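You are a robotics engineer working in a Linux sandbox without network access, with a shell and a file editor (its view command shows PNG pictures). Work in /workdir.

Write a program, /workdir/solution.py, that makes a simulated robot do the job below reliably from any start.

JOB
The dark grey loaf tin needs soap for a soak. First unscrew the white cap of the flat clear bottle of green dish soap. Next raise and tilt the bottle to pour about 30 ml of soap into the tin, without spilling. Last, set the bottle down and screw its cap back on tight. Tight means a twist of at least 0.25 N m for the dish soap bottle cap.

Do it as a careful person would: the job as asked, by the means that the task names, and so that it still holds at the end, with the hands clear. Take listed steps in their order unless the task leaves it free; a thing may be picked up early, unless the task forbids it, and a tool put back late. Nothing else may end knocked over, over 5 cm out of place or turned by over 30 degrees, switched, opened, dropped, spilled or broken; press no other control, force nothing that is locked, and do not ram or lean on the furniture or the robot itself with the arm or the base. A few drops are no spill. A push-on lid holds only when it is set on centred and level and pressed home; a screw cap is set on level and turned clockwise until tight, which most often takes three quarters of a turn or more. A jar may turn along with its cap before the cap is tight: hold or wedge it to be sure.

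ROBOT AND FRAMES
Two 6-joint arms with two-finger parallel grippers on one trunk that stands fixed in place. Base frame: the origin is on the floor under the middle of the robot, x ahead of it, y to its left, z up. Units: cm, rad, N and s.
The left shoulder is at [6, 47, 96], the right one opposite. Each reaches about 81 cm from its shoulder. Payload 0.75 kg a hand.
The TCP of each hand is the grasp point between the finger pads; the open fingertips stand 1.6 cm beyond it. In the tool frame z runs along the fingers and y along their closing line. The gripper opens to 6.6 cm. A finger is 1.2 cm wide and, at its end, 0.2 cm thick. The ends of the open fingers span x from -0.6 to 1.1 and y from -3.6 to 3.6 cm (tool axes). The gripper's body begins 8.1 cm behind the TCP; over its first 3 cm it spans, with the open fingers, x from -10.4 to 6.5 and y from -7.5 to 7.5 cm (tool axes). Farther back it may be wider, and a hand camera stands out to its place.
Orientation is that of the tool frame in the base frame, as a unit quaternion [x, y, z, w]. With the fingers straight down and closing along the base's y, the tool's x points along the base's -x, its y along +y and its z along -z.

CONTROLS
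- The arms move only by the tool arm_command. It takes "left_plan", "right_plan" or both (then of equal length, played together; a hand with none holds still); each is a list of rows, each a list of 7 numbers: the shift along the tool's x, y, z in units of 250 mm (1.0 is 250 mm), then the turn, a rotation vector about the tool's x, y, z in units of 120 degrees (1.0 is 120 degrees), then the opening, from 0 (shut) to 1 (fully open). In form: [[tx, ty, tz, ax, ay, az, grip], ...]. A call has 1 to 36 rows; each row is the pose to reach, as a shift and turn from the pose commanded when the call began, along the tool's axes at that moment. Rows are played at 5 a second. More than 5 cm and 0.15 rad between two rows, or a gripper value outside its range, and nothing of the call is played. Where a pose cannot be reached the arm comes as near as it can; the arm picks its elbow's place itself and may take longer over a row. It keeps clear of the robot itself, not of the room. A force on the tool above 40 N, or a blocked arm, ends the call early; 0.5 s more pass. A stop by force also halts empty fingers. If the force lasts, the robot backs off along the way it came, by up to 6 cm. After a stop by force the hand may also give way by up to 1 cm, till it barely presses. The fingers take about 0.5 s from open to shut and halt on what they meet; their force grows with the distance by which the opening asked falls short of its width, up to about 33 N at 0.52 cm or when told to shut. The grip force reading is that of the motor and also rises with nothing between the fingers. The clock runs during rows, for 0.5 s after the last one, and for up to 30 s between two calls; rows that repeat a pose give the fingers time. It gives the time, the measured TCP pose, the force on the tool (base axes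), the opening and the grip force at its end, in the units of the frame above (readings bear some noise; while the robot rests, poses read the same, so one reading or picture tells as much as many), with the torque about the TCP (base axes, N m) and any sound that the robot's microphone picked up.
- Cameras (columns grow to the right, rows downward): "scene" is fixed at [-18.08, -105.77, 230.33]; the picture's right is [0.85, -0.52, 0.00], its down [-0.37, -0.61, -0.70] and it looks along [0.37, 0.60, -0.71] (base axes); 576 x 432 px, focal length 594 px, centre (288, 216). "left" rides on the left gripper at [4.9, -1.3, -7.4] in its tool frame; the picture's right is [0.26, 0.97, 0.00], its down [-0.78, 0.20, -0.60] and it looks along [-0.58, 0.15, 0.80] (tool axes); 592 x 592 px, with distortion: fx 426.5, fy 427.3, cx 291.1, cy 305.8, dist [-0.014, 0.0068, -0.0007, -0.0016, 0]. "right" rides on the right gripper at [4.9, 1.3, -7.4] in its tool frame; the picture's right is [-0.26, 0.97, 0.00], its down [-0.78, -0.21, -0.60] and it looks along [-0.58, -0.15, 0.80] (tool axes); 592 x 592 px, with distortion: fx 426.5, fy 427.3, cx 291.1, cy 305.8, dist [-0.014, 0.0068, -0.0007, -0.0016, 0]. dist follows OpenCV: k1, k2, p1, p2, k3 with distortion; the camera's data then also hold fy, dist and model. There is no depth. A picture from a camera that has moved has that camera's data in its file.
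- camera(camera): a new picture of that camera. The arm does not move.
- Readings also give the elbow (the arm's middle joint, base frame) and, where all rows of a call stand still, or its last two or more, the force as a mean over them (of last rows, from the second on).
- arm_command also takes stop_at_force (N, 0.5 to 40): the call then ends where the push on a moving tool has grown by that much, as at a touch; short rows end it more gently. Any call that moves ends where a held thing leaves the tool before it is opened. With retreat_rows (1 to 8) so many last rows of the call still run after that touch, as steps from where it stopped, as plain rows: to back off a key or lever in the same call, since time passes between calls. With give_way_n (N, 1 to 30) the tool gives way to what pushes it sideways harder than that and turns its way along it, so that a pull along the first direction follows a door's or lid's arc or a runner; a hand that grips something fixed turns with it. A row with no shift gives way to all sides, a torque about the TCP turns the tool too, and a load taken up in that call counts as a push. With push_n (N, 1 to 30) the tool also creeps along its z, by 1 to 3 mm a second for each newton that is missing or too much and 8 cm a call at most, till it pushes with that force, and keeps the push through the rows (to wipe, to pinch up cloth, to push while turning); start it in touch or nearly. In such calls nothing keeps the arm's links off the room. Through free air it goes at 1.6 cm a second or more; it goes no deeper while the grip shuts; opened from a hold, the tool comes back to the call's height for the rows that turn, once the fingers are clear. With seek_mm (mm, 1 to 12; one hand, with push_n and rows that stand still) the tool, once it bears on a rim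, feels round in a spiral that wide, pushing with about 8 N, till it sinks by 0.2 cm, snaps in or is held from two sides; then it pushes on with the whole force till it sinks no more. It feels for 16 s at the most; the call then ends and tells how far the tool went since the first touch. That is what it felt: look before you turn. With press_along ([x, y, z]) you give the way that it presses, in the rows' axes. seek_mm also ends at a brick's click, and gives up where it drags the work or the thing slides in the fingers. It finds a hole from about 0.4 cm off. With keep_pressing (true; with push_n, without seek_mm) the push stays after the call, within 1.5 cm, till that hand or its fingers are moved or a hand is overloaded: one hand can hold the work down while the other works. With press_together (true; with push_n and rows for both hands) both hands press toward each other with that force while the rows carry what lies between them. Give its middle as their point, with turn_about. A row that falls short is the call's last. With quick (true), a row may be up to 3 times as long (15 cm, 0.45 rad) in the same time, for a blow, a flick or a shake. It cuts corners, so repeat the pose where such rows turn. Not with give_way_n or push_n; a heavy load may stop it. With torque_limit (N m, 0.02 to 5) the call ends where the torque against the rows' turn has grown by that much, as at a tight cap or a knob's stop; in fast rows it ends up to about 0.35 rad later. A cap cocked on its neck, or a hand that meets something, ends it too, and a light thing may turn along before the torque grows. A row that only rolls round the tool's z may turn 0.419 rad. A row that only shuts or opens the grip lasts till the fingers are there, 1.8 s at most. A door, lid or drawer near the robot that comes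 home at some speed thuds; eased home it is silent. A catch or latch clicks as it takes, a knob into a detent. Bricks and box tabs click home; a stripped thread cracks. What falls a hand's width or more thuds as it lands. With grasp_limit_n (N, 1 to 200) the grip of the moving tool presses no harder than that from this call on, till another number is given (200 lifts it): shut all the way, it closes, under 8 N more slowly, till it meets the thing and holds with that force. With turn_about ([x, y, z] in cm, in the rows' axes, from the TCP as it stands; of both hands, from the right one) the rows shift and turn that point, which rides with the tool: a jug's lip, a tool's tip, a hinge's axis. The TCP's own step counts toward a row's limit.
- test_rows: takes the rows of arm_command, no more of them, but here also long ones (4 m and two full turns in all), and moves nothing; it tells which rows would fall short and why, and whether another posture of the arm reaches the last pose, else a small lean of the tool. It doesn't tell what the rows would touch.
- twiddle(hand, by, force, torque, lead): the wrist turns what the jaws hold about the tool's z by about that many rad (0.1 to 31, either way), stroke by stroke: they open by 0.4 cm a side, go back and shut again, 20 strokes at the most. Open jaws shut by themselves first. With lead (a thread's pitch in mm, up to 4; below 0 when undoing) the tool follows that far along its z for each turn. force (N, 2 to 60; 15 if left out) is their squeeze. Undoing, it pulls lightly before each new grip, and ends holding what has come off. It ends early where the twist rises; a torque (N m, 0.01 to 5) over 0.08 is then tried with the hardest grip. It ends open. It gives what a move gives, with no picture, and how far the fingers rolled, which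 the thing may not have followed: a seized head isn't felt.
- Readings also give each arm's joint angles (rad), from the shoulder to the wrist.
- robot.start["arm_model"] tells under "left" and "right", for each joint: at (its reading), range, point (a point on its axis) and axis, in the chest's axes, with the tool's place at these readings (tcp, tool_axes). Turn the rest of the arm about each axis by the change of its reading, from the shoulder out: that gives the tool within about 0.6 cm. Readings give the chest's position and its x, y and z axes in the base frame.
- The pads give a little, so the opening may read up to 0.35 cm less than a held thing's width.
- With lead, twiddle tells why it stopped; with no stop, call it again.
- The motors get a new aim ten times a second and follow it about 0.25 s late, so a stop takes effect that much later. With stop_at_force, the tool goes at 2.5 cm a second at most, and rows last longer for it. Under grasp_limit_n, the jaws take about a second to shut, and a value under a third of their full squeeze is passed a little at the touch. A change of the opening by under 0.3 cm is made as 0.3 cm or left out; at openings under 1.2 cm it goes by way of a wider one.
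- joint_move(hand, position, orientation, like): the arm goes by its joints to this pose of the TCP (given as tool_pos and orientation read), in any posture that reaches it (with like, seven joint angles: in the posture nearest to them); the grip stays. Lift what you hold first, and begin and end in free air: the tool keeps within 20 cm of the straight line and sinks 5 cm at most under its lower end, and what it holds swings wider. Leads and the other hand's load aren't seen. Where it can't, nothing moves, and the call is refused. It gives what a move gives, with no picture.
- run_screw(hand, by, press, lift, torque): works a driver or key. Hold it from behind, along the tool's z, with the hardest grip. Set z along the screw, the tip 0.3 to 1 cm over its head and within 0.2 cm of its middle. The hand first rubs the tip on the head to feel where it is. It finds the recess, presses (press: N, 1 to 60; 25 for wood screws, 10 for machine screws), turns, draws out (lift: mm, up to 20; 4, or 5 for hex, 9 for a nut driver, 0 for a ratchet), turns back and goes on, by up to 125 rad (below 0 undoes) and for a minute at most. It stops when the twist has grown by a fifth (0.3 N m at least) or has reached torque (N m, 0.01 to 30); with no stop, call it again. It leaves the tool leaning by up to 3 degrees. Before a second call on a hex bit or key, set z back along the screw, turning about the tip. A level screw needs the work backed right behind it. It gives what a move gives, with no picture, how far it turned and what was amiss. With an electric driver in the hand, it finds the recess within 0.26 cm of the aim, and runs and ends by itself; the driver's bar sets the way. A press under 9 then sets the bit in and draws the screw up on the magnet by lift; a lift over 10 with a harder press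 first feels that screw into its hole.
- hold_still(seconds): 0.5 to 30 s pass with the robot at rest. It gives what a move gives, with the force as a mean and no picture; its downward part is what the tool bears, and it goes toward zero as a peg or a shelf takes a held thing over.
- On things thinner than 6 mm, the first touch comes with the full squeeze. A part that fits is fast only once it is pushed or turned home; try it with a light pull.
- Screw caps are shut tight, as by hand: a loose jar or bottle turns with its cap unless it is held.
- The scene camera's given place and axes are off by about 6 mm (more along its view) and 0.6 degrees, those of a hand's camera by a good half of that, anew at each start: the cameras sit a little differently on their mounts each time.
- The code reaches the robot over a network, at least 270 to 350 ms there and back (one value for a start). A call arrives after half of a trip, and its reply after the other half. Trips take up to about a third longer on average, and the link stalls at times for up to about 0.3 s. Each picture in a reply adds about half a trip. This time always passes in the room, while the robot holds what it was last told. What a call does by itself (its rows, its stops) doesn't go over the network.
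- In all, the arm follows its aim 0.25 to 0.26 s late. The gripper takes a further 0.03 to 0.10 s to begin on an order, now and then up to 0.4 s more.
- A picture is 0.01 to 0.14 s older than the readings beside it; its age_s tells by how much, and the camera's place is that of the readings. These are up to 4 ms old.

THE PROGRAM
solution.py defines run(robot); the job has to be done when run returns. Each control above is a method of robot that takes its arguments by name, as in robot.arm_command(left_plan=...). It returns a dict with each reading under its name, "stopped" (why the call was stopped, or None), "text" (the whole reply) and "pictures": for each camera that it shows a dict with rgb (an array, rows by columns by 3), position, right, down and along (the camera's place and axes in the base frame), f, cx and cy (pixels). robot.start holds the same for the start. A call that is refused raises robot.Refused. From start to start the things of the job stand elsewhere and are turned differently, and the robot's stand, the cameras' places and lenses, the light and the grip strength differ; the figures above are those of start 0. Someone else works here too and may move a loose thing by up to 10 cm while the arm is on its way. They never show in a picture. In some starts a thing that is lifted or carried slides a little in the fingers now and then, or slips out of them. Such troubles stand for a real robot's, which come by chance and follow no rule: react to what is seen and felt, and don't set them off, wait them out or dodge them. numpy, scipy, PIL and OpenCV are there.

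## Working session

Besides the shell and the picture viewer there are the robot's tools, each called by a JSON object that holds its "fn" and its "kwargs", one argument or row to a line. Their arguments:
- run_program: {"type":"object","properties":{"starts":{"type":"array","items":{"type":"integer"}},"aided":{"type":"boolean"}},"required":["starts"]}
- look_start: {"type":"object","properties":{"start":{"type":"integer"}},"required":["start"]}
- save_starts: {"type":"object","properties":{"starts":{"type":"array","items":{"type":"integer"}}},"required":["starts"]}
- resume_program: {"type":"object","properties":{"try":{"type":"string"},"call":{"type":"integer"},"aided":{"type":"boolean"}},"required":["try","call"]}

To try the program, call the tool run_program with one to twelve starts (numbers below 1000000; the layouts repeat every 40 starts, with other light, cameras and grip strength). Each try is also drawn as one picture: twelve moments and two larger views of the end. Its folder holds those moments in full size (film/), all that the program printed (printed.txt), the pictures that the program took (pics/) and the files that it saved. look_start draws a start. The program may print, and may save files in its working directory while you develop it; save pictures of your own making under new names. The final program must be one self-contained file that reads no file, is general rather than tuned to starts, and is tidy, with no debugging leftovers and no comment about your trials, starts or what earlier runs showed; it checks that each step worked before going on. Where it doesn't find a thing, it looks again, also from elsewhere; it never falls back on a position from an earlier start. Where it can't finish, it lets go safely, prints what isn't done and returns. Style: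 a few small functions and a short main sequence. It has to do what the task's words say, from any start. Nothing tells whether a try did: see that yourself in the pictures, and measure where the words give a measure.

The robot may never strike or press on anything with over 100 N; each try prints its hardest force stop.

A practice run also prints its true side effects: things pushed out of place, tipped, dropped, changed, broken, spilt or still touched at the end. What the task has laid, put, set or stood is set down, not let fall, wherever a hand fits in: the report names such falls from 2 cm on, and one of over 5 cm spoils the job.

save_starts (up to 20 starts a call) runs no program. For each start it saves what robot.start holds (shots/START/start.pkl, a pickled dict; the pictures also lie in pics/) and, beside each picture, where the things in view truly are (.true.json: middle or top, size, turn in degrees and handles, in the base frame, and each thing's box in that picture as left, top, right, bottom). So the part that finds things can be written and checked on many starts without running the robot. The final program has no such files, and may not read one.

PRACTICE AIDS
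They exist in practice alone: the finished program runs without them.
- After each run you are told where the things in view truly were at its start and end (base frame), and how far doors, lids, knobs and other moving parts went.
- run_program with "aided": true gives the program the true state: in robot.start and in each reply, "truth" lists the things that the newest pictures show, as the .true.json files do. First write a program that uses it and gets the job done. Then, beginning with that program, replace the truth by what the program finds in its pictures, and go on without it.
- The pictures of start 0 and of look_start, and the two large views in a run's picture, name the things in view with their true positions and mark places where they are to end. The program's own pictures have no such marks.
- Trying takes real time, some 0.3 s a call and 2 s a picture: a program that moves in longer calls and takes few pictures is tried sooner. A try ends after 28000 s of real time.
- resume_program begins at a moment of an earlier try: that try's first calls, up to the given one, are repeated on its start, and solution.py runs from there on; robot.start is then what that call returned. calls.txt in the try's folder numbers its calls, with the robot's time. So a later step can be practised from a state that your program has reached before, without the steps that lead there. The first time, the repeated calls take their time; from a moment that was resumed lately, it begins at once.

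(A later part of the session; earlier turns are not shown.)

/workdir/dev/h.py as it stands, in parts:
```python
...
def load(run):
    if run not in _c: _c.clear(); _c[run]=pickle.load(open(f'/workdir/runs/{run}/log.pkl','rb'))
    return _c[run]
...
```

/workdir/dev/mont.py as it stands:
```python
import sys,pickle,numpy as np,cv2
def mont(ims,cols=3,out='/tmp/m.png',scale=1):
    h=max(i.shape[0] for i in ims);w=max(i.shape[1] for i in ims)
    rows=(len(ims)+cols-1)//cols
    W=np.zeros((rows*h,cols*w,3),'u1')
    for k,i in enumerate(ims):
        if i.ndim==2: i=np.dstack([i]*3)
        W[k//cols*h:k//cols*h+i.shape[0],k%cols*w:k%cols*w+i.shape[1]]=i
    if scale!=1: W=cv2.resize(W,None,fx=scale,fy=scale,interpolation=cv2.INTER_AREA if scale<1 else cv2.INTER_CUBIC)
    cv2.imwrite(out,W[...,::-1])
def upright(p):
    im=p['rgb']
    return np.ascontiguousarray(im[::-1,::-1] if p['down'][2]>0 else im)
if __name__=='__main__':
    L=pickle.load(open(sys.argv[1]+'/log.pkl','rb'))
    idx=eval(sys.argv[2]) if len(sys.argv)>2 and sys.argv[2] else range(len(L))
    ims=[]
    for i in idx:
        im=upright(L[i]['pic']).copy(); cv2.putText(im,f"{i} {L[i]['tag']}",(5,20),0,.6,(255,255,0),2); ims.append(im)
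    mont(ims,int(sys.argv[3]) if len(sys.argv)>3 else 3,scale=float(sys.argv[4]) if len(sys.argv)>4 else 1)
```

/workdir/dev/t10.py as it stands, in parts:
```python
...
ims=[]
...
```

```bash
cd /workdir && cat src/d_job.py
```

```text
# ---------------------------------------------------------------- finding things

def overview(arm, heading, pitch):
    """A picture from high up, and the middle of the worktop that it shows."""
    axes = attitude(heading, pitch, 165)
    arm.go(arm.shoulder + 23 * ahead(heading) + 50.5 * UP + arm.HAND * axes[:, 2], axes, within=4)
    return arm.look(), arm.shoulder + 62 * ahead(heading)


def find_tin(left):
    """The tin's pose, and the x of the worktop's front edge, where its speckles end."""
    for heading, pitch in ((-35, 38), (-20, 34), (-50, 42), (-35, 30)):
        view, middle = overview(left, heading, pitch)
        tin, fit = view.find(TIN, [*middle[:2], COUNTER, 0], [22, 25, 1.5, 100], 0.8, 30000)
        if fit > 0.6:
            x, y = np.mgrid[45:18:-0.25, 0:28:0.125]
            at = view.pixels(view.place(np.dstack([x, y, 0 * x]).reshape(-1, 3), tin[None] * [0, 0, 1, 0, 1, 1]))
            grey = np.log(view.sample(view.rgb, at.reshape(x.shape)).mean(axis=2) + 10)
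            grain = np.median(np.abs(ndimage.gaussian_filter1d(grey, 1.5) - ndimage.gaussian_filter1d(grey, 4)), axis=1)
            return tin, x[np.argmax(np.cumsum(grain - 0.45 * np.percentile(grain, 80))), 0]
    raise Failed("the tin is not to be seen")


def search_bottle(view, middle, reach):
    """The pose of the bottle under one of the white caps in view, or None."""
    found = [(None, 0.4)]
    for place in view.caps(middle, reach)[:4]:
        if max(fit for _, fit in found) < 0.5:
            found += [view.find(BOTTLE, [*place, yaw], [7, 7, 2, 30], 0.3, 1500, CAP_TOP) for yaw in range(0, 360, 45)]
    return max(found, key=lambda pose_and_fit: pose_and_fit[1])[0]


def close_in(arm, bottle, pitch, roll, looks):
    """The bottle's pose as this arm reads it, from looks ever nearer to its top; None if it isn't there."""
    for back, above, reach in looks:
        if bottle is not None:
            heading = arm.facing(bottle)
            arm.go(on_top(bottle, above) - back * ahead(heading), attitude(heading, pitch, roll), within=1)
            bottle = search_bottle(arm.look(), bottle, reach)
    return bottle


def from_front(right, guess):
    return close_in(right, guess, 0, 165, ((12, 6, 13), (5.5, 2.5, 5)))


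def from_above(left, guess):
    """Two looks half a turn apart cancel the camera's own offset."""
    first = close_in(left, guess, 90, 0, ((8, 6, 12), (0, 2.5, 4)))
    if first is None:
        raise Failed("the left hand doesn't see the bottle")
    left.go(on_top(first, 2.5), attitude(left.facing(first), 90, 160), 0.8)
    second, fit = left.look().find(BOTTLE, first[:4], [2, 2, 1, 20], 0.25)
    return (first + second) / 2 if fit > 0.4 else first


def find_bottle(right):
    for heading, pitch in ((36, 32), (50, 36), (22, 32), (62, 45), (36, 24)):
        bottle = from_front(right, search_bottle(*overview(right, heading, pitch), 24))
        if bottle is not None:
            return bottle
    raise Failed("the bottle is not to be seen")


def floor_colour(view, tin):
    """The logarithm of the colours on the tin's floor; nan where it doesn't show."""
    at = view.pixels(view.place(FLOOR.reshape(-1, 3), tin[None])).reshape(FLOOR.shape[:2])
    shown = view.sample(view.free, at) & ~behind_rim(FLOOR, turn(UP, -tin[3]) @ (view.eye - tin[:3]))
    return np.where(shown[..., None], np.log(view.sample(cv2.GaussianBlur(view.rgb, (0, 0), 1), at) + 10), np.nan)


def puddle(change):
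    """The soap in ml, from the part of the floor that has turned green or gleams beside the green."""
    green, light = change @ [-0.5, 1, -0.5] > 0.06, change[..., 0]
    parts, count = ndimage.label(ndimage.binary_opening(green, iterations=2))
    if not count:
        return 0.0
    sizes = np.bincount(parts.ravel()) * (np.arange(count + 1) > 0)
    gleam = light > np.nanmedian(light[~green]) + 0.14
    wet = ndimage.binary_dilation(sizes[parts] > 0.15 * sizes.max(), iterations=10, mask=green | gleam).astype(np.uint8)
    cv2.fillConvexPoly(wet, cv2.convexHull(cv2.findNonZero(wet)), 1)
    nearest_shown = ndimage.distance_transform_edt(np.isnan(light), return_distances=False, return_indices=True)
    return FILM * 0.2 ** 2 * wet[tuple(nearest_shown)].sum()


def on_top(bottle, above=0.0):
    return bottle[:3] + (CAP_TOP + above) * UP


def plumb(pose):
    """The turn that sets a hand truly level, from the lean that its camera saw."""
    return Rotation.from_rotvec([*pose[4:], 0], degrees=True).as_matrix()


def on_tin(points, tin):
    return np.asarray(points) @ turn(UP, tin[3]).T + tin[:3]


def tin_gap(points, tin):
    beyond = np.abs((points - tin[:3]) @ turn(UP, tin[3]))[..., :2] - [12.5, 6.5]
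    return np.linalg.norm(np.maximum(beyond, 0), axis=-1) + np.minimum(beyond.max(axis=-1), 0)


def worktop_points(x_from, x_to, y_from, y_to):
    return np.mgrid[x_from:x_to:0.5, y_from:y_to:0.5, COUNTER:COUNTER + 1].reshape(3, -1).T


# ---------------------------------------------------------------- the job

class Job:
    def __init__(self, robot):
        self.robot, self.left, self.right = robot, Arm(robot, "left"), Arm(robot, "right")
        self.spot = None             # where the bottle is opened and closed
        self.dragged = np.zeros(3)   # how far the tin has been drawn from its place
        self.trail = []              # the right arm's way since it raised the open bottle
        self.cap = "tight"
        self.soap = 0.0

    # The tin

    def drag_tin(self, shift):
        """The left hand pinches the tin's rim, well away from the bottle, and slides it along."""
        left, tin = self.left, self.tin
        rims, walls = on_tin(PINCHES * [1, 1, 0] + 6.2 * UP, tin), tin[3] + PINCHES[:, 2]
        room = 57 - np.maximum(left.distance(rims), left.distance(rims + shift))
        if self.spot is not None:
            room = np.minimum(room, np.linalg.norm((rims - self.spot)[:, :2], axis=1) - 15)
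        best = np.argmax(room - 0.9 * np.maximum(room, 0) - [2 * abs(ahead(wall) @ unit(shift)) for wall in walls])
        rim, heading = rims[best], left.facing(rims[best])
        axes = plumb(tin) @ attitude(heading, 80, wrap(heading - walls[best], 180))
        try:
            left.go(rim - 20 * axes[:, 2], axes, 8)
            left.go(rim - 6 * axes[:, 2], axes, 1)
            left.go(rim, axes, 0.5, step=1.5)
            if left.fingers(0) > 0.15:
                left.glide(rim + shift, axes)
        except Failed as trouble:
            print("The tin wasn't moved:", trouble)
        left.withdraw(7)
        left.go(left.pos - 13 * left.axes[:, 2], within=8)
        self.tin, _ = find_tin(left)
        moved = (self.tin - tin)[:3] * [1, 1, 0]
        self.dragged += moved if np.linalg.norm(moved) < np.linalg.norm(shift) + 3 else shift

    def pull_tin(self, reach):
        """Draw the tin nearer if the bottle's mouth wouldn't get well over it."""
        self.tin, _ = find_tin(self.left)
        for _ in range(4):
            short = self.right.distance(on_tin(INSIDE, self.tin)).min() - reach
            if short > 0:
                self.drag_tin(-(short + 1.5) * ahead(self.right.facing(self.tin)))

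    def return_tin(self):
        """Slide the tin back if it has been drawn far."""
        for _ in range(4):
            if np.linalg.norm(self.dragged) > 3.3:
                self.tin, _ = find_tin(self.left)
                self.drag_tin(unit(self.dragged) - self.dragged)
        self.park()

    # Getting hold of the bottle

    def choose_spot(self):
        """A place for the bottle that both hands reach, clear of the tin and of the worktop's edge."""
        self.tin, edge = find_tin(self.left)

        def room(p):
            hand = p + np.array([[-8, -7.5, 0], [-14, -7.5, 0]]) @ turn(UP, self.right.facing(p)).T
            return min(2 * (p[0] - edge - 4.5), tin_gap(p, self.tin) - 6, tin_gap(hand, self.tin).min() - 2,
                       42 - self.left.distance(p), 75.5 - self.right.distance(p))
        self.spot = max(worktop_points(edge, 50, 0, 40), key=room)
        self.heading = self.right.facing(self.spot)

    def way_round_tin(self, start):
        """The corner of the shortest way to the spot that keeps the bottle off the tin."""
        corners = worktop_points(self.spot[0] - 2, max(start[0], self.spot[0]) + 1,
                                 min(start[1], self.spot[1]) - 5, self.spot[1])
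        share = np.linspace(0.1, 1, 19)[:, None, None]
        legs = [end + share * (corners - end) for end in (start, self.spot)]
        gap = tin_gap(np.concatenate(legs), self.tin).min(axis=0)
        length = sum(np.linalg.norm((corners - end)[:, :2], axis=1) for end in (start, self.spot))
        return corners[np.argmin(length - 20 * np.minimum(gap, 8))]

    def fetch(self):
        """The right hand takes the bottle by its cap and stands it where both hands reach it."""
        right = self.right
        bottle = find_bottle(right)
        cap, heading = on_top(bottle, -0.95), right.facing(bottle)
        axes = plumb(bottle) @ attitude(heading, 0)
        right.go(cap - 5.5 * ahead(heading) + 3 * UP, axes, 1)
        right.go(cap - 4.5 * ahead(heading), axes, 0.3)
        right.go(cap, axes, 0.3, step=1.5)
        if not 2.4 < right.fingers(0) < 3.3:
            raise Failed("the right hand missed the cap")
        right.rest()
        self.choose_spot()
        right.go(cap + 1.5 * UP, axes, 0.4, step=1.5)
        for place in (self.way_round_tin(bottle[:3]), self.spot):
            right.glide(np.r_[place[:2], cap[2] + 1.5], turn(UP, right.facing(place) - heading) @ axes)
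        right.lower(np.r_[self.spot[:2], cap[2]], turn(UP, self.heading - heading) @ axes)
        self.let_go()

    def park(self):
        """The left hand waits above the height of the bottle and out of its way."""
        self.left.go(self.left.shoulder + [21, 0, 24], attitude(0, 90), within=3)

    def let_go(self):
        """Both hands open and draw back, where they are low enough to be near something."""
        if self.left.pos[2] < COUNTER + 26:
            self.left.withdraw(max(COUNTER + 26 - self.left.pos[2], 3.5))
        self.park()
        if self.right.pos[2] < COUNTER + 26:
            self.right.withdraw(7)
            self.right.withdraw(8)

    def grip_cap(self, bottle, roll):
        left = self.left
        self.upright = plumb(bottle) @ attitude(left.facing(bottle), 90)
        axes = self.upright @ turn(UP, roll)
        left.go(on_top(bottle, 2.5), axes, 0.4)
        left.go(on_top(bottle, -1.1), axes, 0.15, step=1.5)
        left.rest()
        return 2.6 < left.fingers(0) < 3.3

    def square_up(self):
        """The left hand turns the bottle's narrow side to the right hand, and draws it nearer if it stands far off."""
        left, bottle = self.left, self.spot
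        for _ in range(4):
            bottle = self.bottle = from_above(left, bottle)
            askew = wrap(self.heading - bottle[3], 180)
            far = left.distance(bottle[:3]) > max(left.distance(self.spot) + 1, 43.5)
            if abs(askew) < 10 and not far:
                return self.park()
            if self.grip_cap(bottle, 80):
                if far:
                    pos, axes, shift = left.pos, left.axes, (self.spot - bottle[:3]) * [1, 1, 0]
                    for place in (pos + 1.2 * UP, pos + shift + 1.2 * UP, pos + shift):
                        left.go(place, axes, step=1.5)
                    left.rest()
                left.roll(-np.radians(askew), rate=0.15)
            left.withdraw(3)
        raise Failed("the bottle couldn't be placed to suit both hands")

    def hold_bottle(self):
        right = self.right
        bottle = from_front(right, self.bottle)
        if bottle is None or np.linalg.norm(bottle[:2] - self.bottle[:2]) > 5:
            raise Failed("the right hand doesn't see the bottle where it stood")
        self.offset, self.level = (bottle - self.bottle)[:3] * [1, 1, 0], plumb(bottle)
        waist, axes = self.stand = bottle[:3] + WAIST_HEIGHT * UP, self.level @ attitude(self.heading, 0)
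        right.go(on_top(bottle, 2.5) - 8 * ahead(self.heading), axes, 1)
        right.go(waist - 7 * ahead(self.heading), axes, 0.4)
        right.go(waist, axes, 0.3, step=1.5)
        self.grip_waist()

    def grip_waist(self):
        """The right hand closes on the bottle's flat sides and holds it down on the worktop."""
        if not 3.2 < self.right.fingers(0) < 4.6:
            raise Failed("the right hand didn't get hold of the bottle")
        self.right.rest(1.5)

    # Opening

    def right_height(self):
        self.right.read(self.robot.hold_still(seconds=0.5))
        return self.right.pos[2]

    def unscrew(self):
        left = self.left
        for _ in range(3):
            if self.grip_cap(from_above(left, self.bottle), 160):
                self.seat, standing, self.cap = left.pos, self.right_height(), "loose"
                left.roll(-5.6, rise=0.3, rate=0.25)
                left.go(self.seat + 3 * UP, step=1, within=3)
                if left.fingers(0) > 2.6 and left.pos[2] - self.seat[2] - (self.right_height() - standing) > 1.2:
                    self.cap = "off"
                    return left.go(self.seat + 5 * UP, within=1.5, step=2)
                left.go(self.seat + 0.5 * UP, step=1)
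            left.withdraw(4)
        raise Failed("the cap didn't come off")

    def open_bottle(self):
        for tries_left in range(5)[::-1]:
            try:
                self.fetch()
                self.square_up()
                self.hold_bottle()
                return self.unscrew()
            except Failed as trouble:
                if not tries_left or self.cap != "tight":
                    raise
                print("Beginning again:", trouble)
                self.let_go()

    # Pouring

    def carry(self, pos, axes):
        """Take the open bottle to a pose that it will pass again on its way back."""
        self.right.go(pos, axes, within=1.5, step=2.5)
        self.trail.append(self.right.joints)

    def raise_bottle(self):
        """Lift the bottle into a pose in which the wrist bends down, the way that leaves it room to roll."""
        right, (waist, axes) = self.right, self.stand
        for _ in range(3):
            try:
                right.go(waist + 1.5 * UP, axes, step=1.5)
                self.carry(waist + 8 * UP, axes)
                return self.carry(right.shoulder + 66 * ahead(self.heading) + 22 * UP, attitude(self.heading, 15))
            except Slipped:
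                self.trail = []
                right.fingers(1)
                right.go(waist, axes, 0.3, step=1.5)
                self.grip_waist()
        raise Failed("the bottle keeps slipping out of the right hand")

    def tipped(self, point, tilt):
        """The right hand's pose with the bottle tilted so far towards a point."""
        heading = self.right.facing(point) - 25
        pos = point + self.offset - (MOUTH_HEIGHT - WAIST_HEIGHT + 0.8) * ahead(heading + 90)
        pos -= 4 * (1 - tilt / READY) * ahead(heading)
        pos[2] = COUNTER + np.interp(tilt, [30, READY], [WAIST_HEIGHT + 11, 19.2])
        return pos, self.level @ attitude(heading, 0, -tilt)

    def pour_point(self):
        """The point nearest to the tin's middle over which the right hand can bring the bottle's mouth."""
        points = on_tin(INSIDE, self.tin)
        stretch = np.array([self.right.stretch(*self.tipped(p, READY)) for p in points])
        if stretch.min() > Arm.LONGEST + 0.003:
            raise Failed("the tin stands out of reach")
        return points[np.argmin(np.linalg.norm(INSIDE * [1, 3, 0], axis=1) + 2000 * np.maximum(stretch - 0.985, 0))]

    def watch_pose(self):
        """A pose high beside the tin from which the left hand, cap and all, sees it past its fingers."""
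        left, heading = self.left, self.left.facing(self.tin) - 10
        for pitch in range(68, 40, -2):
            axes = attitude(heading, pitch, wrap(heading - self.tin[3] + 150, 180) - 60) @ PAST_FINGERS
            pos = self.tin[:3] + 3 * UP - 42 * attitude(heading, pitch)[:, 2] - axes @ LEFT_CAMERA
            if left.stretch(pos, axes) < 0.97:
                break
        return pos, axes

    def make_way(self):
        """The left hand keeps out of the bottle's way between the spot and the tin."""
        pos, axes = self.watch_pose()
        self.left.go(np.maximum(pos, [0, self.spot[1] + 14, 0]), axes, within=2)

    def aim_mouth(self):
        """Bring the bottle's mouth over the tin, where it stands now; gives a picture of that."""
        for tilt in (0, 30):
            self.carry(*self.tipped(self.pour_point(), tilt))
        for _ in range(5):
            self.right.go(*self.tipped(self.pour_point(), READY), within=0.4, step=2)
            self.right.rest()
            self.left.go(*self.watch_pose(), within=2)
            self.left.rest()
            view = self.left.look()
            tin, fit = view.find(TIN, self.tin[:4], [12, 12, 1.5, 40], 0.6, 20000)
            before, self.tin = self.tin, tin if fit > 0.5 else find_tin(self.left)[0]
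            if fit > 0.5 and np.linalg.norm((tin - before)[:2]) < 1:
                return view
        raise Failed("the bottle couldn't be aimed at the tin")

    def pour(self):
        """Dip the bottle's mouth again and again, deeper while little runs, until the puddle has its size."""
        self.make_way()
        self.raise_bottle()
        first, tilt = self.aim_mouth(), READY + 10
        while tilt < 125:
            self.right.roll(-np.radians(tilt - READY), rate=0.12)
            self.right.roll(np.radians(tilt - READY), rate=0.12)
            view = self.left.look()
            then, now = (v.match(TIN, self.tin, self.tin[None], 3)[0, 0] for v in (first, view))
            if now < 0.4 * then:
                raise Failed("the tin is no longer where it stood")
            before, self.soap = self.soap, puddle(floor_colour(view, self.tin) - floor_colour(first, self.tin))
            gain, missing = self.soap - before, SOAP - self.soap
            if missing < 1 + max(gain, 0) / 2:
                return
            tilt += 2.5 if self.soap < 0.5 else np.clip((min(missing, 5) - gain) / 3, -1, 1.2)
        raise Failed("too little soap came out")

    # Closing

    def set_down(self):
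        right, (waist, axes) = self.right, self.stand
        if self.trail:
            self.make_way()
            while self.trail:
                right.drive(self.trail.pop(), step=2.5)
            right.go(waist + 4 * UP, axes, 0.4, step=2)
            right.lower(waist + 2 * UP, axes)
            right.rest()
            sunk_in = np.clip(3 * (3.8 - right.opening), 0, 1.2)     # the bottle's thickest part is behind the pads
            right.fingers(1)
            right.go(right.pos - sunk_in * right.axes[:, 2], step=1)
            self.grip_waist()

    def over_neck(self, axes):
        """Where the left hand has to be for the cap to sit tight, and how far the fingertips stand out beyond the cap."""
        left, out = self.left, ahead(self.left.facing(self.seat))
        for back, above in ((3, 3.5), (4, 5), (2.2, 4)):
            left.go(self.seat + above * UP - back * out, axes, 0.6)
            view = left.look()
            cap, cap_fit = view.find(CAP, [*(left.pos - (CAP_TOP - 0.5) * UP), 0], [1, 1, 1.5, 0], 0.1)
            view.hide(view.place(CAP_SKIN[0].reshape(-1, 3), cap[None])[0])
            neck, neck_fit = view.find(OPEN, [*self.seat[:2], COUNTER, self.heading], [2.5, 2.5, 1, 15], 0.2, 6000)
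            if cap_fit > 0.5 and neck_fit > 0.3:
                held, mouth = view.place(np.array([MOUTH_HEIGHT * UP]), np.array([cap, neck]))[:, 0]
                return left.pos + mouth - held, max(held[2] - left.pos[2] + 0.2, 0)
        return self.seat, 0.8

    def seat_cap(self):
        """Set the cap on the neck, and feel round with it until it sinks over the rim."""
        left, axes = self.left, self.upright @ turn(UP, -160)
        left.go(self.seat + 6.5 * UP - 3 * ahead(left.facing(self.seat)), axes, within=2)
        for _ in range(4):
            goal, tips = self.over_neck(axes)
            left.go(goal + 3.7 * UP, axes, 0.3)
            left.go(goal + 2.7 * UP, axes, 0.12, step=1)
            left.bear_down([left.aim] * 12)
            sunk = max(self.seat[2] + 0.8, goal[2] + 0.7, left.pos[2] - tips - 0.85)
            for radius in (0.3, 0.45, 0.55, 0.45, 0.7, 0.85, 1.0, None):
                if left.opening < 2.5:
                    raise Slipped("the cap is lost")
                if goal[2] - 0.6 < left.pos[2] < sunk:
                    self.cap = "loose"
                    return
                if radius:
                    left.stir(radius)
            left.go(goal + 4 * UP, axes, 1, step=1)
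        raise Failed("the cap didn't go onto the neck")

    def tighten(self):
        """Turn clockwise, stroke by stroke, until the twist has risen twice in a row; tells whether it ran true."""
        left, stops, turned = self.left, 0, 0
        for _ in range(7):
            before = left.joints[6]
            stopped = left.roll(before + 2.8, rise=-0.15, rate=0.15, torque_limit=0.33)
            turned += before - left.joints[6]
            stops = stops + 1 if stopped and "torque" in stopped else 0
            left.rest()
            if stops > 1 and before - left.joints[6] < 0.6:
                return turned > 3
            left.fingers(0.8)
            left.roll(left.joints[6], rise=min(self.seat[2] - left.pos[2], 0))
            left.fingers(0)
        return False

    def close_bottle(self):
        self.set_down()
        for tries_left in range(3)[::-1]:
            self.seat_cap()
            if self.tighten():
                self.cap = "tight"
                return self.let_go()
            if tries_left:
                self.left.withdraw(4)
                self.unscrew()
        raise Failed("the cap doesn't get tight")

    def lay_cap_down(self):
        if self.cap == "off" and self.left.opening > 2.5:
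            place = self.spot + [0, 15, CAP_HEIGHT]
            axes = attitude(self.left.facing(place), 90)
            self.left.go(place + 26 * UP, axes, 2)
            self.left.glide(place + 3 * UP, axes)
            self.left.lower(place + 0.5 * UP, axes)

    def give_up(self):
        for step in ([self.set_down] if self.trail else []) + [self.lay_cap_down, self.let_go]:
            try:
                step()
            except (Failed, self.robot.Refused) as trouble:
                print("While letting go:", trouble)


def run(robot):
    job = Job(robot)
    try:
        for reach in (POUR_REACH, POUR_REACH - 4):
            job.pull_tin(reach)
            job.open_bottle()
            try:
                job.pour()
            except Failed as trouble:
                print("The pouring was broken off:", trouble)
            job.close_bottle()
            if job.soap > 0:
                break
        job.return_tin()
    except (Failed, robot.Refused) as trouble:
        print("The job is not finished:", trouble)
        job.give_up()
    print(f"About {job.soap:.0f} ml of {SOAP:.0f} ml are in the tin; the cap is {job.cap}.")
```

```bash
cd /workdir && cat dev/tail.sh; echo ------; sh dev/tail.sh 026_start3 38 62 | cut -c1-260; ls runs/026_start3
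```

```text
# tail.sh RUN FROM TO
awk -v a=$2 -v b=$3 '/^[0-9]+ /{n=$1} n>=a && n<=b && !/LAG/' runs/$1/out.txt | sed -E 's/ (left|right) joints allow[^|]*\|?//; s/  */ /g; s/\[ /[/g; s/, /,/g; s/ Mz[-0-9.]*//; s/\. /,/g; s/\.\]/]/; s/<(open_bottle|close_bottle)//; s/the commanded pose is now the measured one//' | if [ -z "$4" ]; then sed 's/ q\[[^]]*\]//'; else cat; fi | cut -c1-${5:-200}
------
38 102s l go<close_in<from_above<square_up [30.04 25.62 117.54] o6.6 F[-8,9,-11] B[35.5,20.4,100.7] y156 t0 C[35.5,20.4,110.8] y156 t0 
39 PIC5 left close_in<from_above<square_up
 FIT BOTTLE 0.62 [35.75 20.7 89.65 156.2 0.9 -1.5 ] err[0.25 0.3 -0.35] yaw0
40 109s l go<close_in<from_above<square_up [35.59 20.62 113.88] o6.6 F[-11,10,-9] B[35.5,20.4,100.7] y156 t0 C[35.5,20.4,110.8] y156 t0 
41 PIC6 left close_in<from_above<square_up
 FIT BOTTLE 0.59 [35.78 20.45 89.72 158.47 0.96 -1.77] err[0.28 0.05 -0.28] yaw2
42 121s l go<from_above<square_up [35.98 20.71 113.8 ] o6.6 F[-11,9,-9] B[35.5,20.4,100.7] y156 t0 C[35.5,20.4,110.8] y156 t0 
43 PIC7 left from_above<square_up
 FIT BOTTLE 0.53 [35.86 20.27 89.89 159.14 1.22 0.65] err[0.36 -0.13 -0.11] yaw3
44 127s l go<grip_cap<square_up [35.97 20.44 113.93] o6.6 F[-4,5,-3] B[35.5,20.4,100.7] y156 t0 C[35.5,20.4,110.8] y156 t0 
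45 128s l go<grip_cap<square_up [36.28 20.32 109.64] o6.6 F[15,-12,7] B[35.5,20.4,100.7] y156 t0 C[35.5,20.4,110.8] y156 t0 
46 130s l go<grip_cap<square_up [35.96 20.5 110.23] o6.6 F[10,-10,4] B[35.5,20.4,100.7] y156 t0 C[35.5,20.4,110.8] y156 t0 
47 131s l go<grip_cap<square_up [35.94 20.52 110.48] o6.6 F[5,-6,-2] B[35.5,20.4,100.7] y156 t0 C[35.5,20.4,110.8] y156 t0 
48 132s l go<grip_cap<square_up [35.98 20.49 110.5 ] o6.6 F[-2,2,0] B[35.5,20.4,100.7] y156 t0 C[35.5,20.4,110.8] y156 t0 
49 133s l rest<grip_cap<square_up [36.06 20.57 110.52] o6.6 F[-3,3,-5] B[35.5,20.4,100.7] y156 t0 C[35.5,20.4,110.8] y156 t0 
50 135s l fingers<grip_cap<square_up [36.07 20.57 110.55] o2.81 F[-4,2,-0] B[35.7,20.3,100.8] y156 t0 C[35.7,20.3,110.9] y156 t0 
51 138s l roll<square_up [36.14 20.58 110.49] o2.81 F[5,-4,2] B[36.5,20.3,100.7] y-117 t1 C[36.3,20.4,110.8] y-117 t1 
52 139s l rest<withdraw<square_up [36.25 20.64 110.45] o2.81 F[7,-6,6] B[36.6,20.5,100.7] y-117 t1 C[36.4,20.5,110.8] y-117 t1 
53 141s l fingers<withdraw<square_up [36.25 20.64 110.45] o6.6 F[-2,2,-2] B[37.6,22.2,100.7] y-117 t2 C[37.4,22.0,110.9] y-117 t2 
54 143s l go<withdraw<square_up [36.29 20.63 113.23] o6.6 F[-11,11,-13] B[37.8,22.3,103.5] y-117 t3 C[37.5,22.0,113.6] y-117 t3 
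55 144s l go<close_in<from_above<square_up [29.81 25.81 117.58] o6.6 F[11,-10,8] B[31.2,27.2,107.8] y-124 t1 C[31.1,27.0,117.9] y-124 t1 
56 PIC8 left close_in<from_above<square_up
 FIT BOTTLE 0.28 [31.23 24.83 90.48 251.89 0.38 -1.85] err[0.13 -2.17 -6.52] yaw16 MISS
 SEARCH 4 NONE
SAYS Beginning again: the left hand doesn't see the bottle
57 162s l go<park<let_go [26.69 47.16 120.34] o6.6 F[9,-1,10] B[37.0,40.8,93.8] y153 t91 C[41.1,50.0,93.6] y153 t91 heard: thud
58 163s r rest<withdraw<let_go [29.34 5.78 111.95] o6.6 F[-6,-12,1] B[37.0,40.8,93.8] y153 t91 C[41.1,50.0,93.6] y153 t91 
59 164s r fingers<withdraw<let_go [29.35 5.81 111.99] o6.6 F[-5,-13,-1] B[37.0,40.8,93.8] y153 t91 C[41.1,50.0,93.6] y153 t91 
60 166s r go<withdraw<let_go [26.52 -0.58 111.76] o6.6 F[5,14,-2] B[37.0,40.8,93.8] y153 t91 C[41.1,50.0,93.6] y153 t91 
61 168s r rest<withdraw<let_go [26.48 -0.58 111.77] o6.6 F[-1,0,-5] B[37.0,40.8,93.8] y153 t91 C[41.1,50.0,93.6] y153 t91 
62 169s r fingers<withdraw<let_go [26.49 -0.58 111.8 ] o6.6 F[-1,0,-4] B[37.0,40.8,93.8] y153 t91 C[41.1,50.0,93.6] y153 t91 
calls.txt
film
film.png
log.pkl
out.txt
pics
printed.txt
solution.py
```

```bash
cd /workdir && cat dev/hook.py; cat dev/h.py; cat dev/seat.py
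```

```text
# ---- development logging
import re, pickle, builtins, traceback, sys
_out = open('out.txt', 'w')
def log(*a): builtins.print(*a, file=_out, flush=True)
def print(*a): log('SAYS', *a); builtins.print(*a)
np.set_printoptions(precision=2, suppress=True, linewidth=170)
def _where():
    f = sys._getframe(2); names = []
    while f and f.f_code.co_name != 'run':
        names.append(f.f_code.co_name); f = f.f_back
    return '<'.join(n for n in names if n not in ('send', 'drive', '<listcomp>', '<genexpr>', 'job', '_run', 'look', 'look_from', '_find', '_search', 'g', 'attempt', '_rest'))
class Spy:
    def __init__(s, robot):
        s._r = robot; s.start = robot.start; s.Refused = robot.Refused; s.LOG = []; s.last = robot.start; s.n = 0; s.T = {}; s.note(robot.start)
    def note(s, r):
        for t in r.get('truth', []): s.T[t['name']] = t
    def brief(s):
        return ' '.join(f"{k}{t['centre']} y{t['yaw']:.0f} t{t['tilt']}" for k, t in (('B', s.T.get('dish soap bottle')), ('C', s.T.get('dish soap bottle cap'))) if t)
    def __getattr__(s, name):
        f = getattr(s._r, name)
        def call(**k):
            r = f(**k); s.n += 1; s.note(r)
            if name == 'camera':
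                c = k['camera']
                s.LOG.append(dict(tag=_where(), cam=c, n=s.n, pic=r['pictures'][c], r=dict(truth=list(s.T.values())), last={a: b for a, b in s.last.items() if a not in ('pictures', 'truth', 'arm_model')}))
                log(f'{s.n} PIC{len(s.LOG) - 1} {c} {_where()}')
            elif 'time' in r:
                s.last = r; h = k.get('hand') or ('left' if 'left_plan' in k else 'right')
                ex = ' | '.join(l for l in r['text'].split('\n') if not re.match('(left|right)(_| joints allow)|chest|time|stops so', l))
                log(f"{s.n} {r['time']:.0f}s {h[0]} {_where()} {np.array(r[h + '_tool_pos'])} o{r[h + '_opening']} q{np.array(r[h + '_joint angles'])[[0, 1, 3, 4, 5, 6]]} F{np.round(r[h + '_ft_force'])} Mz{r[h + '_moment'][2]} {s.brief()} {r['stopped'] or ''} {ex}")
            return r
        return call
_SPY = [None]; _quiet = [0]; _all = []
def _report(shape, pose, fit, guess, span):
    spy = _SPY[0]; nm = {id(BOTTLE): 'BOTTLE', id(TIN): 'TIN', id(CAP): 'CAP', id(OPEN): 'OPEN'}.get(id(shape), '?')
    t = spy.T.get({'TIN': 'loaf tin', 'CAP': 'dish soap bottle cap'}.get(nm, 'dish soap bottle')); e = ''
    if t and nm != '?':
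        c = np.array(t['centre'], float)
        if nm in ('BOTTLE', 'OPEN') and 'dish soap bottle cap' in spy.T and nm == 'BOTTLE': c = np.array(spy.T['dish soap bottle cap']['centre'], float)
        d = pose[:3] - c + [0, 0, {'TIN': 3.5, 'OPEN': 10.7}.get(nm, 20.8)]; e = f"err{d} yaw{wrap(pose[3] - t['yaw'], 180):.0f}" + (' MISS' if np.linalg.norm(d) > 4 else '')
    spy.LOG[-1].setdefault('fits', []).append((nm, pose, fit, np.array(guess, float), span))
    log(f'   FIT {nm} {fit:.2f} {pose} {e}')
_find0 = View.find
def _find(self, shape, guess, span, *a, **k):
    pose, fit = _find0(self, shape, guess, span, *a, **k)
    _all.append((pose, fit))
    if not _quiet[0]: _report(shape, pose, fit, guess, span)
    return pose, fit
View.find = _find
_search0 = search_bottle
def _search(view, middle, reach):
    _quiet[0] = 1; _all.clear()
    try: pose = _search0(view, middle, reach)
    finally: _quiet[0] = 0
    p, fit = max(_all, key=lambda f: f[1])
    _report(BOTTLE, p, fit, middle, reach)
    if pose is None or len(_all) > 8: log('   SEARCH', len(_all) // 8, 'NONE' if pose is None else '')
    return pose
search_bottle = _search
_puddle0 = puddle
def puddle(g):
    v = _puddle0(g); w = ndimage.binary_opening(g @ [-.5, 1, -.5] > .06, iterations=2); J = _JOB[0]; e = ''
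    if v > .5:
        c = FLOOR[w].mean(0); d = on_tin(c, J.tin) - J.pour_point(); h = J.right.facing(J.tin) - 25
        e = f'at{c[:2]} off{(d @ turn(UP, h + 90))[:2]}'
    log(f'   SOAP {v:.1f} {e} shown{np.isfinite(g).mean():.2f}'); return v
_JOB = [None]; _init0 = Job.__init__
def _init(self, robot): _init0(self, robot); _JOB[0] = self
Job.__init__ = _init
def _after(name, *attrs):
    f = getattr(Job, name, None)
    def g(self, *a, **k):
        r = f(self, *a, **k); log('   NOTE', name, *[f'{t}={getattr(self, t, None)}' for t in attrs], r if r is not None else ''); return r
    if f: setattr(Job, name, g)
_after('choose_spot', 'spot'); _after('over_neck', 'seat'); _after('pour', 'soap'); _after('hold_bottle', 'offset'); _after('tighten'); _after('drag_tin', 'dragged')
_rest0 = Arm.rest
def _rest(self, *a, **k):
    log('   LAG', self.name[0], f'{self.stretch(self.pos, self.axes):.2f}', *np.round(np.degrees(self.lag[:, [0, 1, 3, 5]]).T.ravel(), 1)); return _rest0(self, *a, **k)
Arm.rest = _rest
def side_view(robot):
    right = Arm(robot, 'right'); right.read(robot.hold_still(seconds=.5))
    b = np.array(robot.T['dish soap bottle']['centre']); h = right.facing(b); R = attitude(h + 9, 36, -12)
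    for d, z in ((22, 108), (18, 99)):
        pos = np.array([b[0], b[1], z]) - d * ahead(h) - R @ [4.9, 1.3, -7.4]
        if z > 100:
            right.read(robot.joint_move(hand='right', position=pos.tolist(), orientation=Rotation.from_matrix(R).as_quat().tolist())); right.aim = (pos, R)
        else: right.send(between(right.aim, (pos, R)))
    right.look()
_run = run
def run(robot):
    spy = _SPY[0] = Spy(robot)
    try:
        _run(spy)
        if 'SIDE' in globals(): side_view(spy)
    except Exception: log(traceback.format_exc()); builtins.print(traceback.format_exc()[-600:])
    pickle.dump(spy.LOG, open('log.pkl', 'wb'))
import sys,pickle,time,types,glob
sys.path.insert(0,'/workdir/dev')
from mont import mont
for f in ('a_head','b_arm','c_see'): exec(open(f'/workdir/src/{f}.py').read())
np.set_printoptions(precision=2,suppress=True,linewidth=170)
_c={}
def load(run):
    if run not in _c: _c.clear(); _c[run]=pickle.load(open(f'/workdir/runs/{run}/log.pkl','rb'))
    return _c[run]
def view(e):
    c,r=e['cam'],e['last']
    return View(e['pic'],types.SimpleNamespace(pos=np.array(r[c+'_tool_pos']),axes=Rotation.from_quat(r[c+'_orientation']).as_matrix(),opening=r[c+'_opening']))
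def true(e,name):
    for t in e['r']['truth']:
        if t['name']==name: return np.r_[t['centre'][:2],90,t['yaw']]
def draw(v,shape,pose,text='',crop=None,im=None):
    if im is None: im=(255*(v.rgb/255)**.7).astype('u1'); im[v.free==0]//=2
    at,_=v.trace(shape,pose,pose[None]); at=at[0]
    if crop:
        c=at.mean(); s=max(np.ptp(at.real),np.ptp(at.imag))*.65+10; k=crop/(2*s)
        M=np.array([[k,0,crop/2-k*c.real],[0,k,crop/2-k*c.imag]]); im=cv2.warpAffine(im,M,(crop,crop),flags=cv2.INTER_CUBIC); at=(at-c)*k+crop/2*(1+1j)
    for p in at: cv2.circle(im,(int(round(p.real)),int(round(p.imag))),1,(255,0,255),-1)
    if v.axes[1,2]>0: im=np.ascontiguousarray(im[::-1,::-1])
    cv2.putText(im,text,(4,16),0,.5,(255,255,0),1); return im
import sys,re,glob,numpy as np
num=lambda s:np.array([float(x) for x in re.findall(r'-?\d+\.?\d*',s)])
for d in sorted(sum((glob.glob(f'/workdir/runs/{r}') for r in sys.argv[1:]),[])):
    o=[]; goal=None
    for l in open(d+'/out.txt'):
        if 'NOTE over_neck' in l: v=num(l.replace('float64','')); goal=v[3:6]; o.append(f'\n   seat{v[2]-goal[2]:+.1f} tips{v[-1]:.1f}')
        m=re.match(r'(\d+) (\d+)s (l) (\S+) \[(.*?)\] o(\S+) q\[(.*?)\].*B\[(.*?)\] y(\S+) t(\d+) C\[(.*?)\] y\S+ t(\d+)',l)
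        if not m or goal is None: continue
        n,t,h,tag,p,op,q,B,by,bt,C,ct=m.groups()
        if tag.startswith('bear_down'):
            C=num(C); o.append(f"{num(p)[2]-goal[2]:.2f}/{C[2]-110.8:.1f}" + (f"(d{np.linalg.norm(C[:2]-num(B)[:2]):.1f} t{bt})" if 'stir' not in tag else ''))
        if 'roll<tighten' in tag and 'torque' in l: o.append(f"T{num(p)[2]-goal[2]:.2f}/{num(C)[2]-110.8:.1f}q{num(q)[-1]:.1f}")
    print(d.split('/')[-1],' '.join(o).replace('\n   ',' ',1))
```

```bash
cd /workdir && cat > dev/v1.py <<'E'
import sys; sys.path.insert(0,'dev')
from h import *
L=load(sys.argv[1]); ims=[]
for i in map(int,sys.argv[2:]):
    im=np.asarray(L[i]['pic']['rgb'],'u1'); ims.append((255*(im/255)**.7).astype('u1'))
cv2.imwrite('/tmp/v.png',np.hstack(ims)[...,::-1])
E
python dev/v1.py 026_start3 7 8
```

```text
(no output)
```

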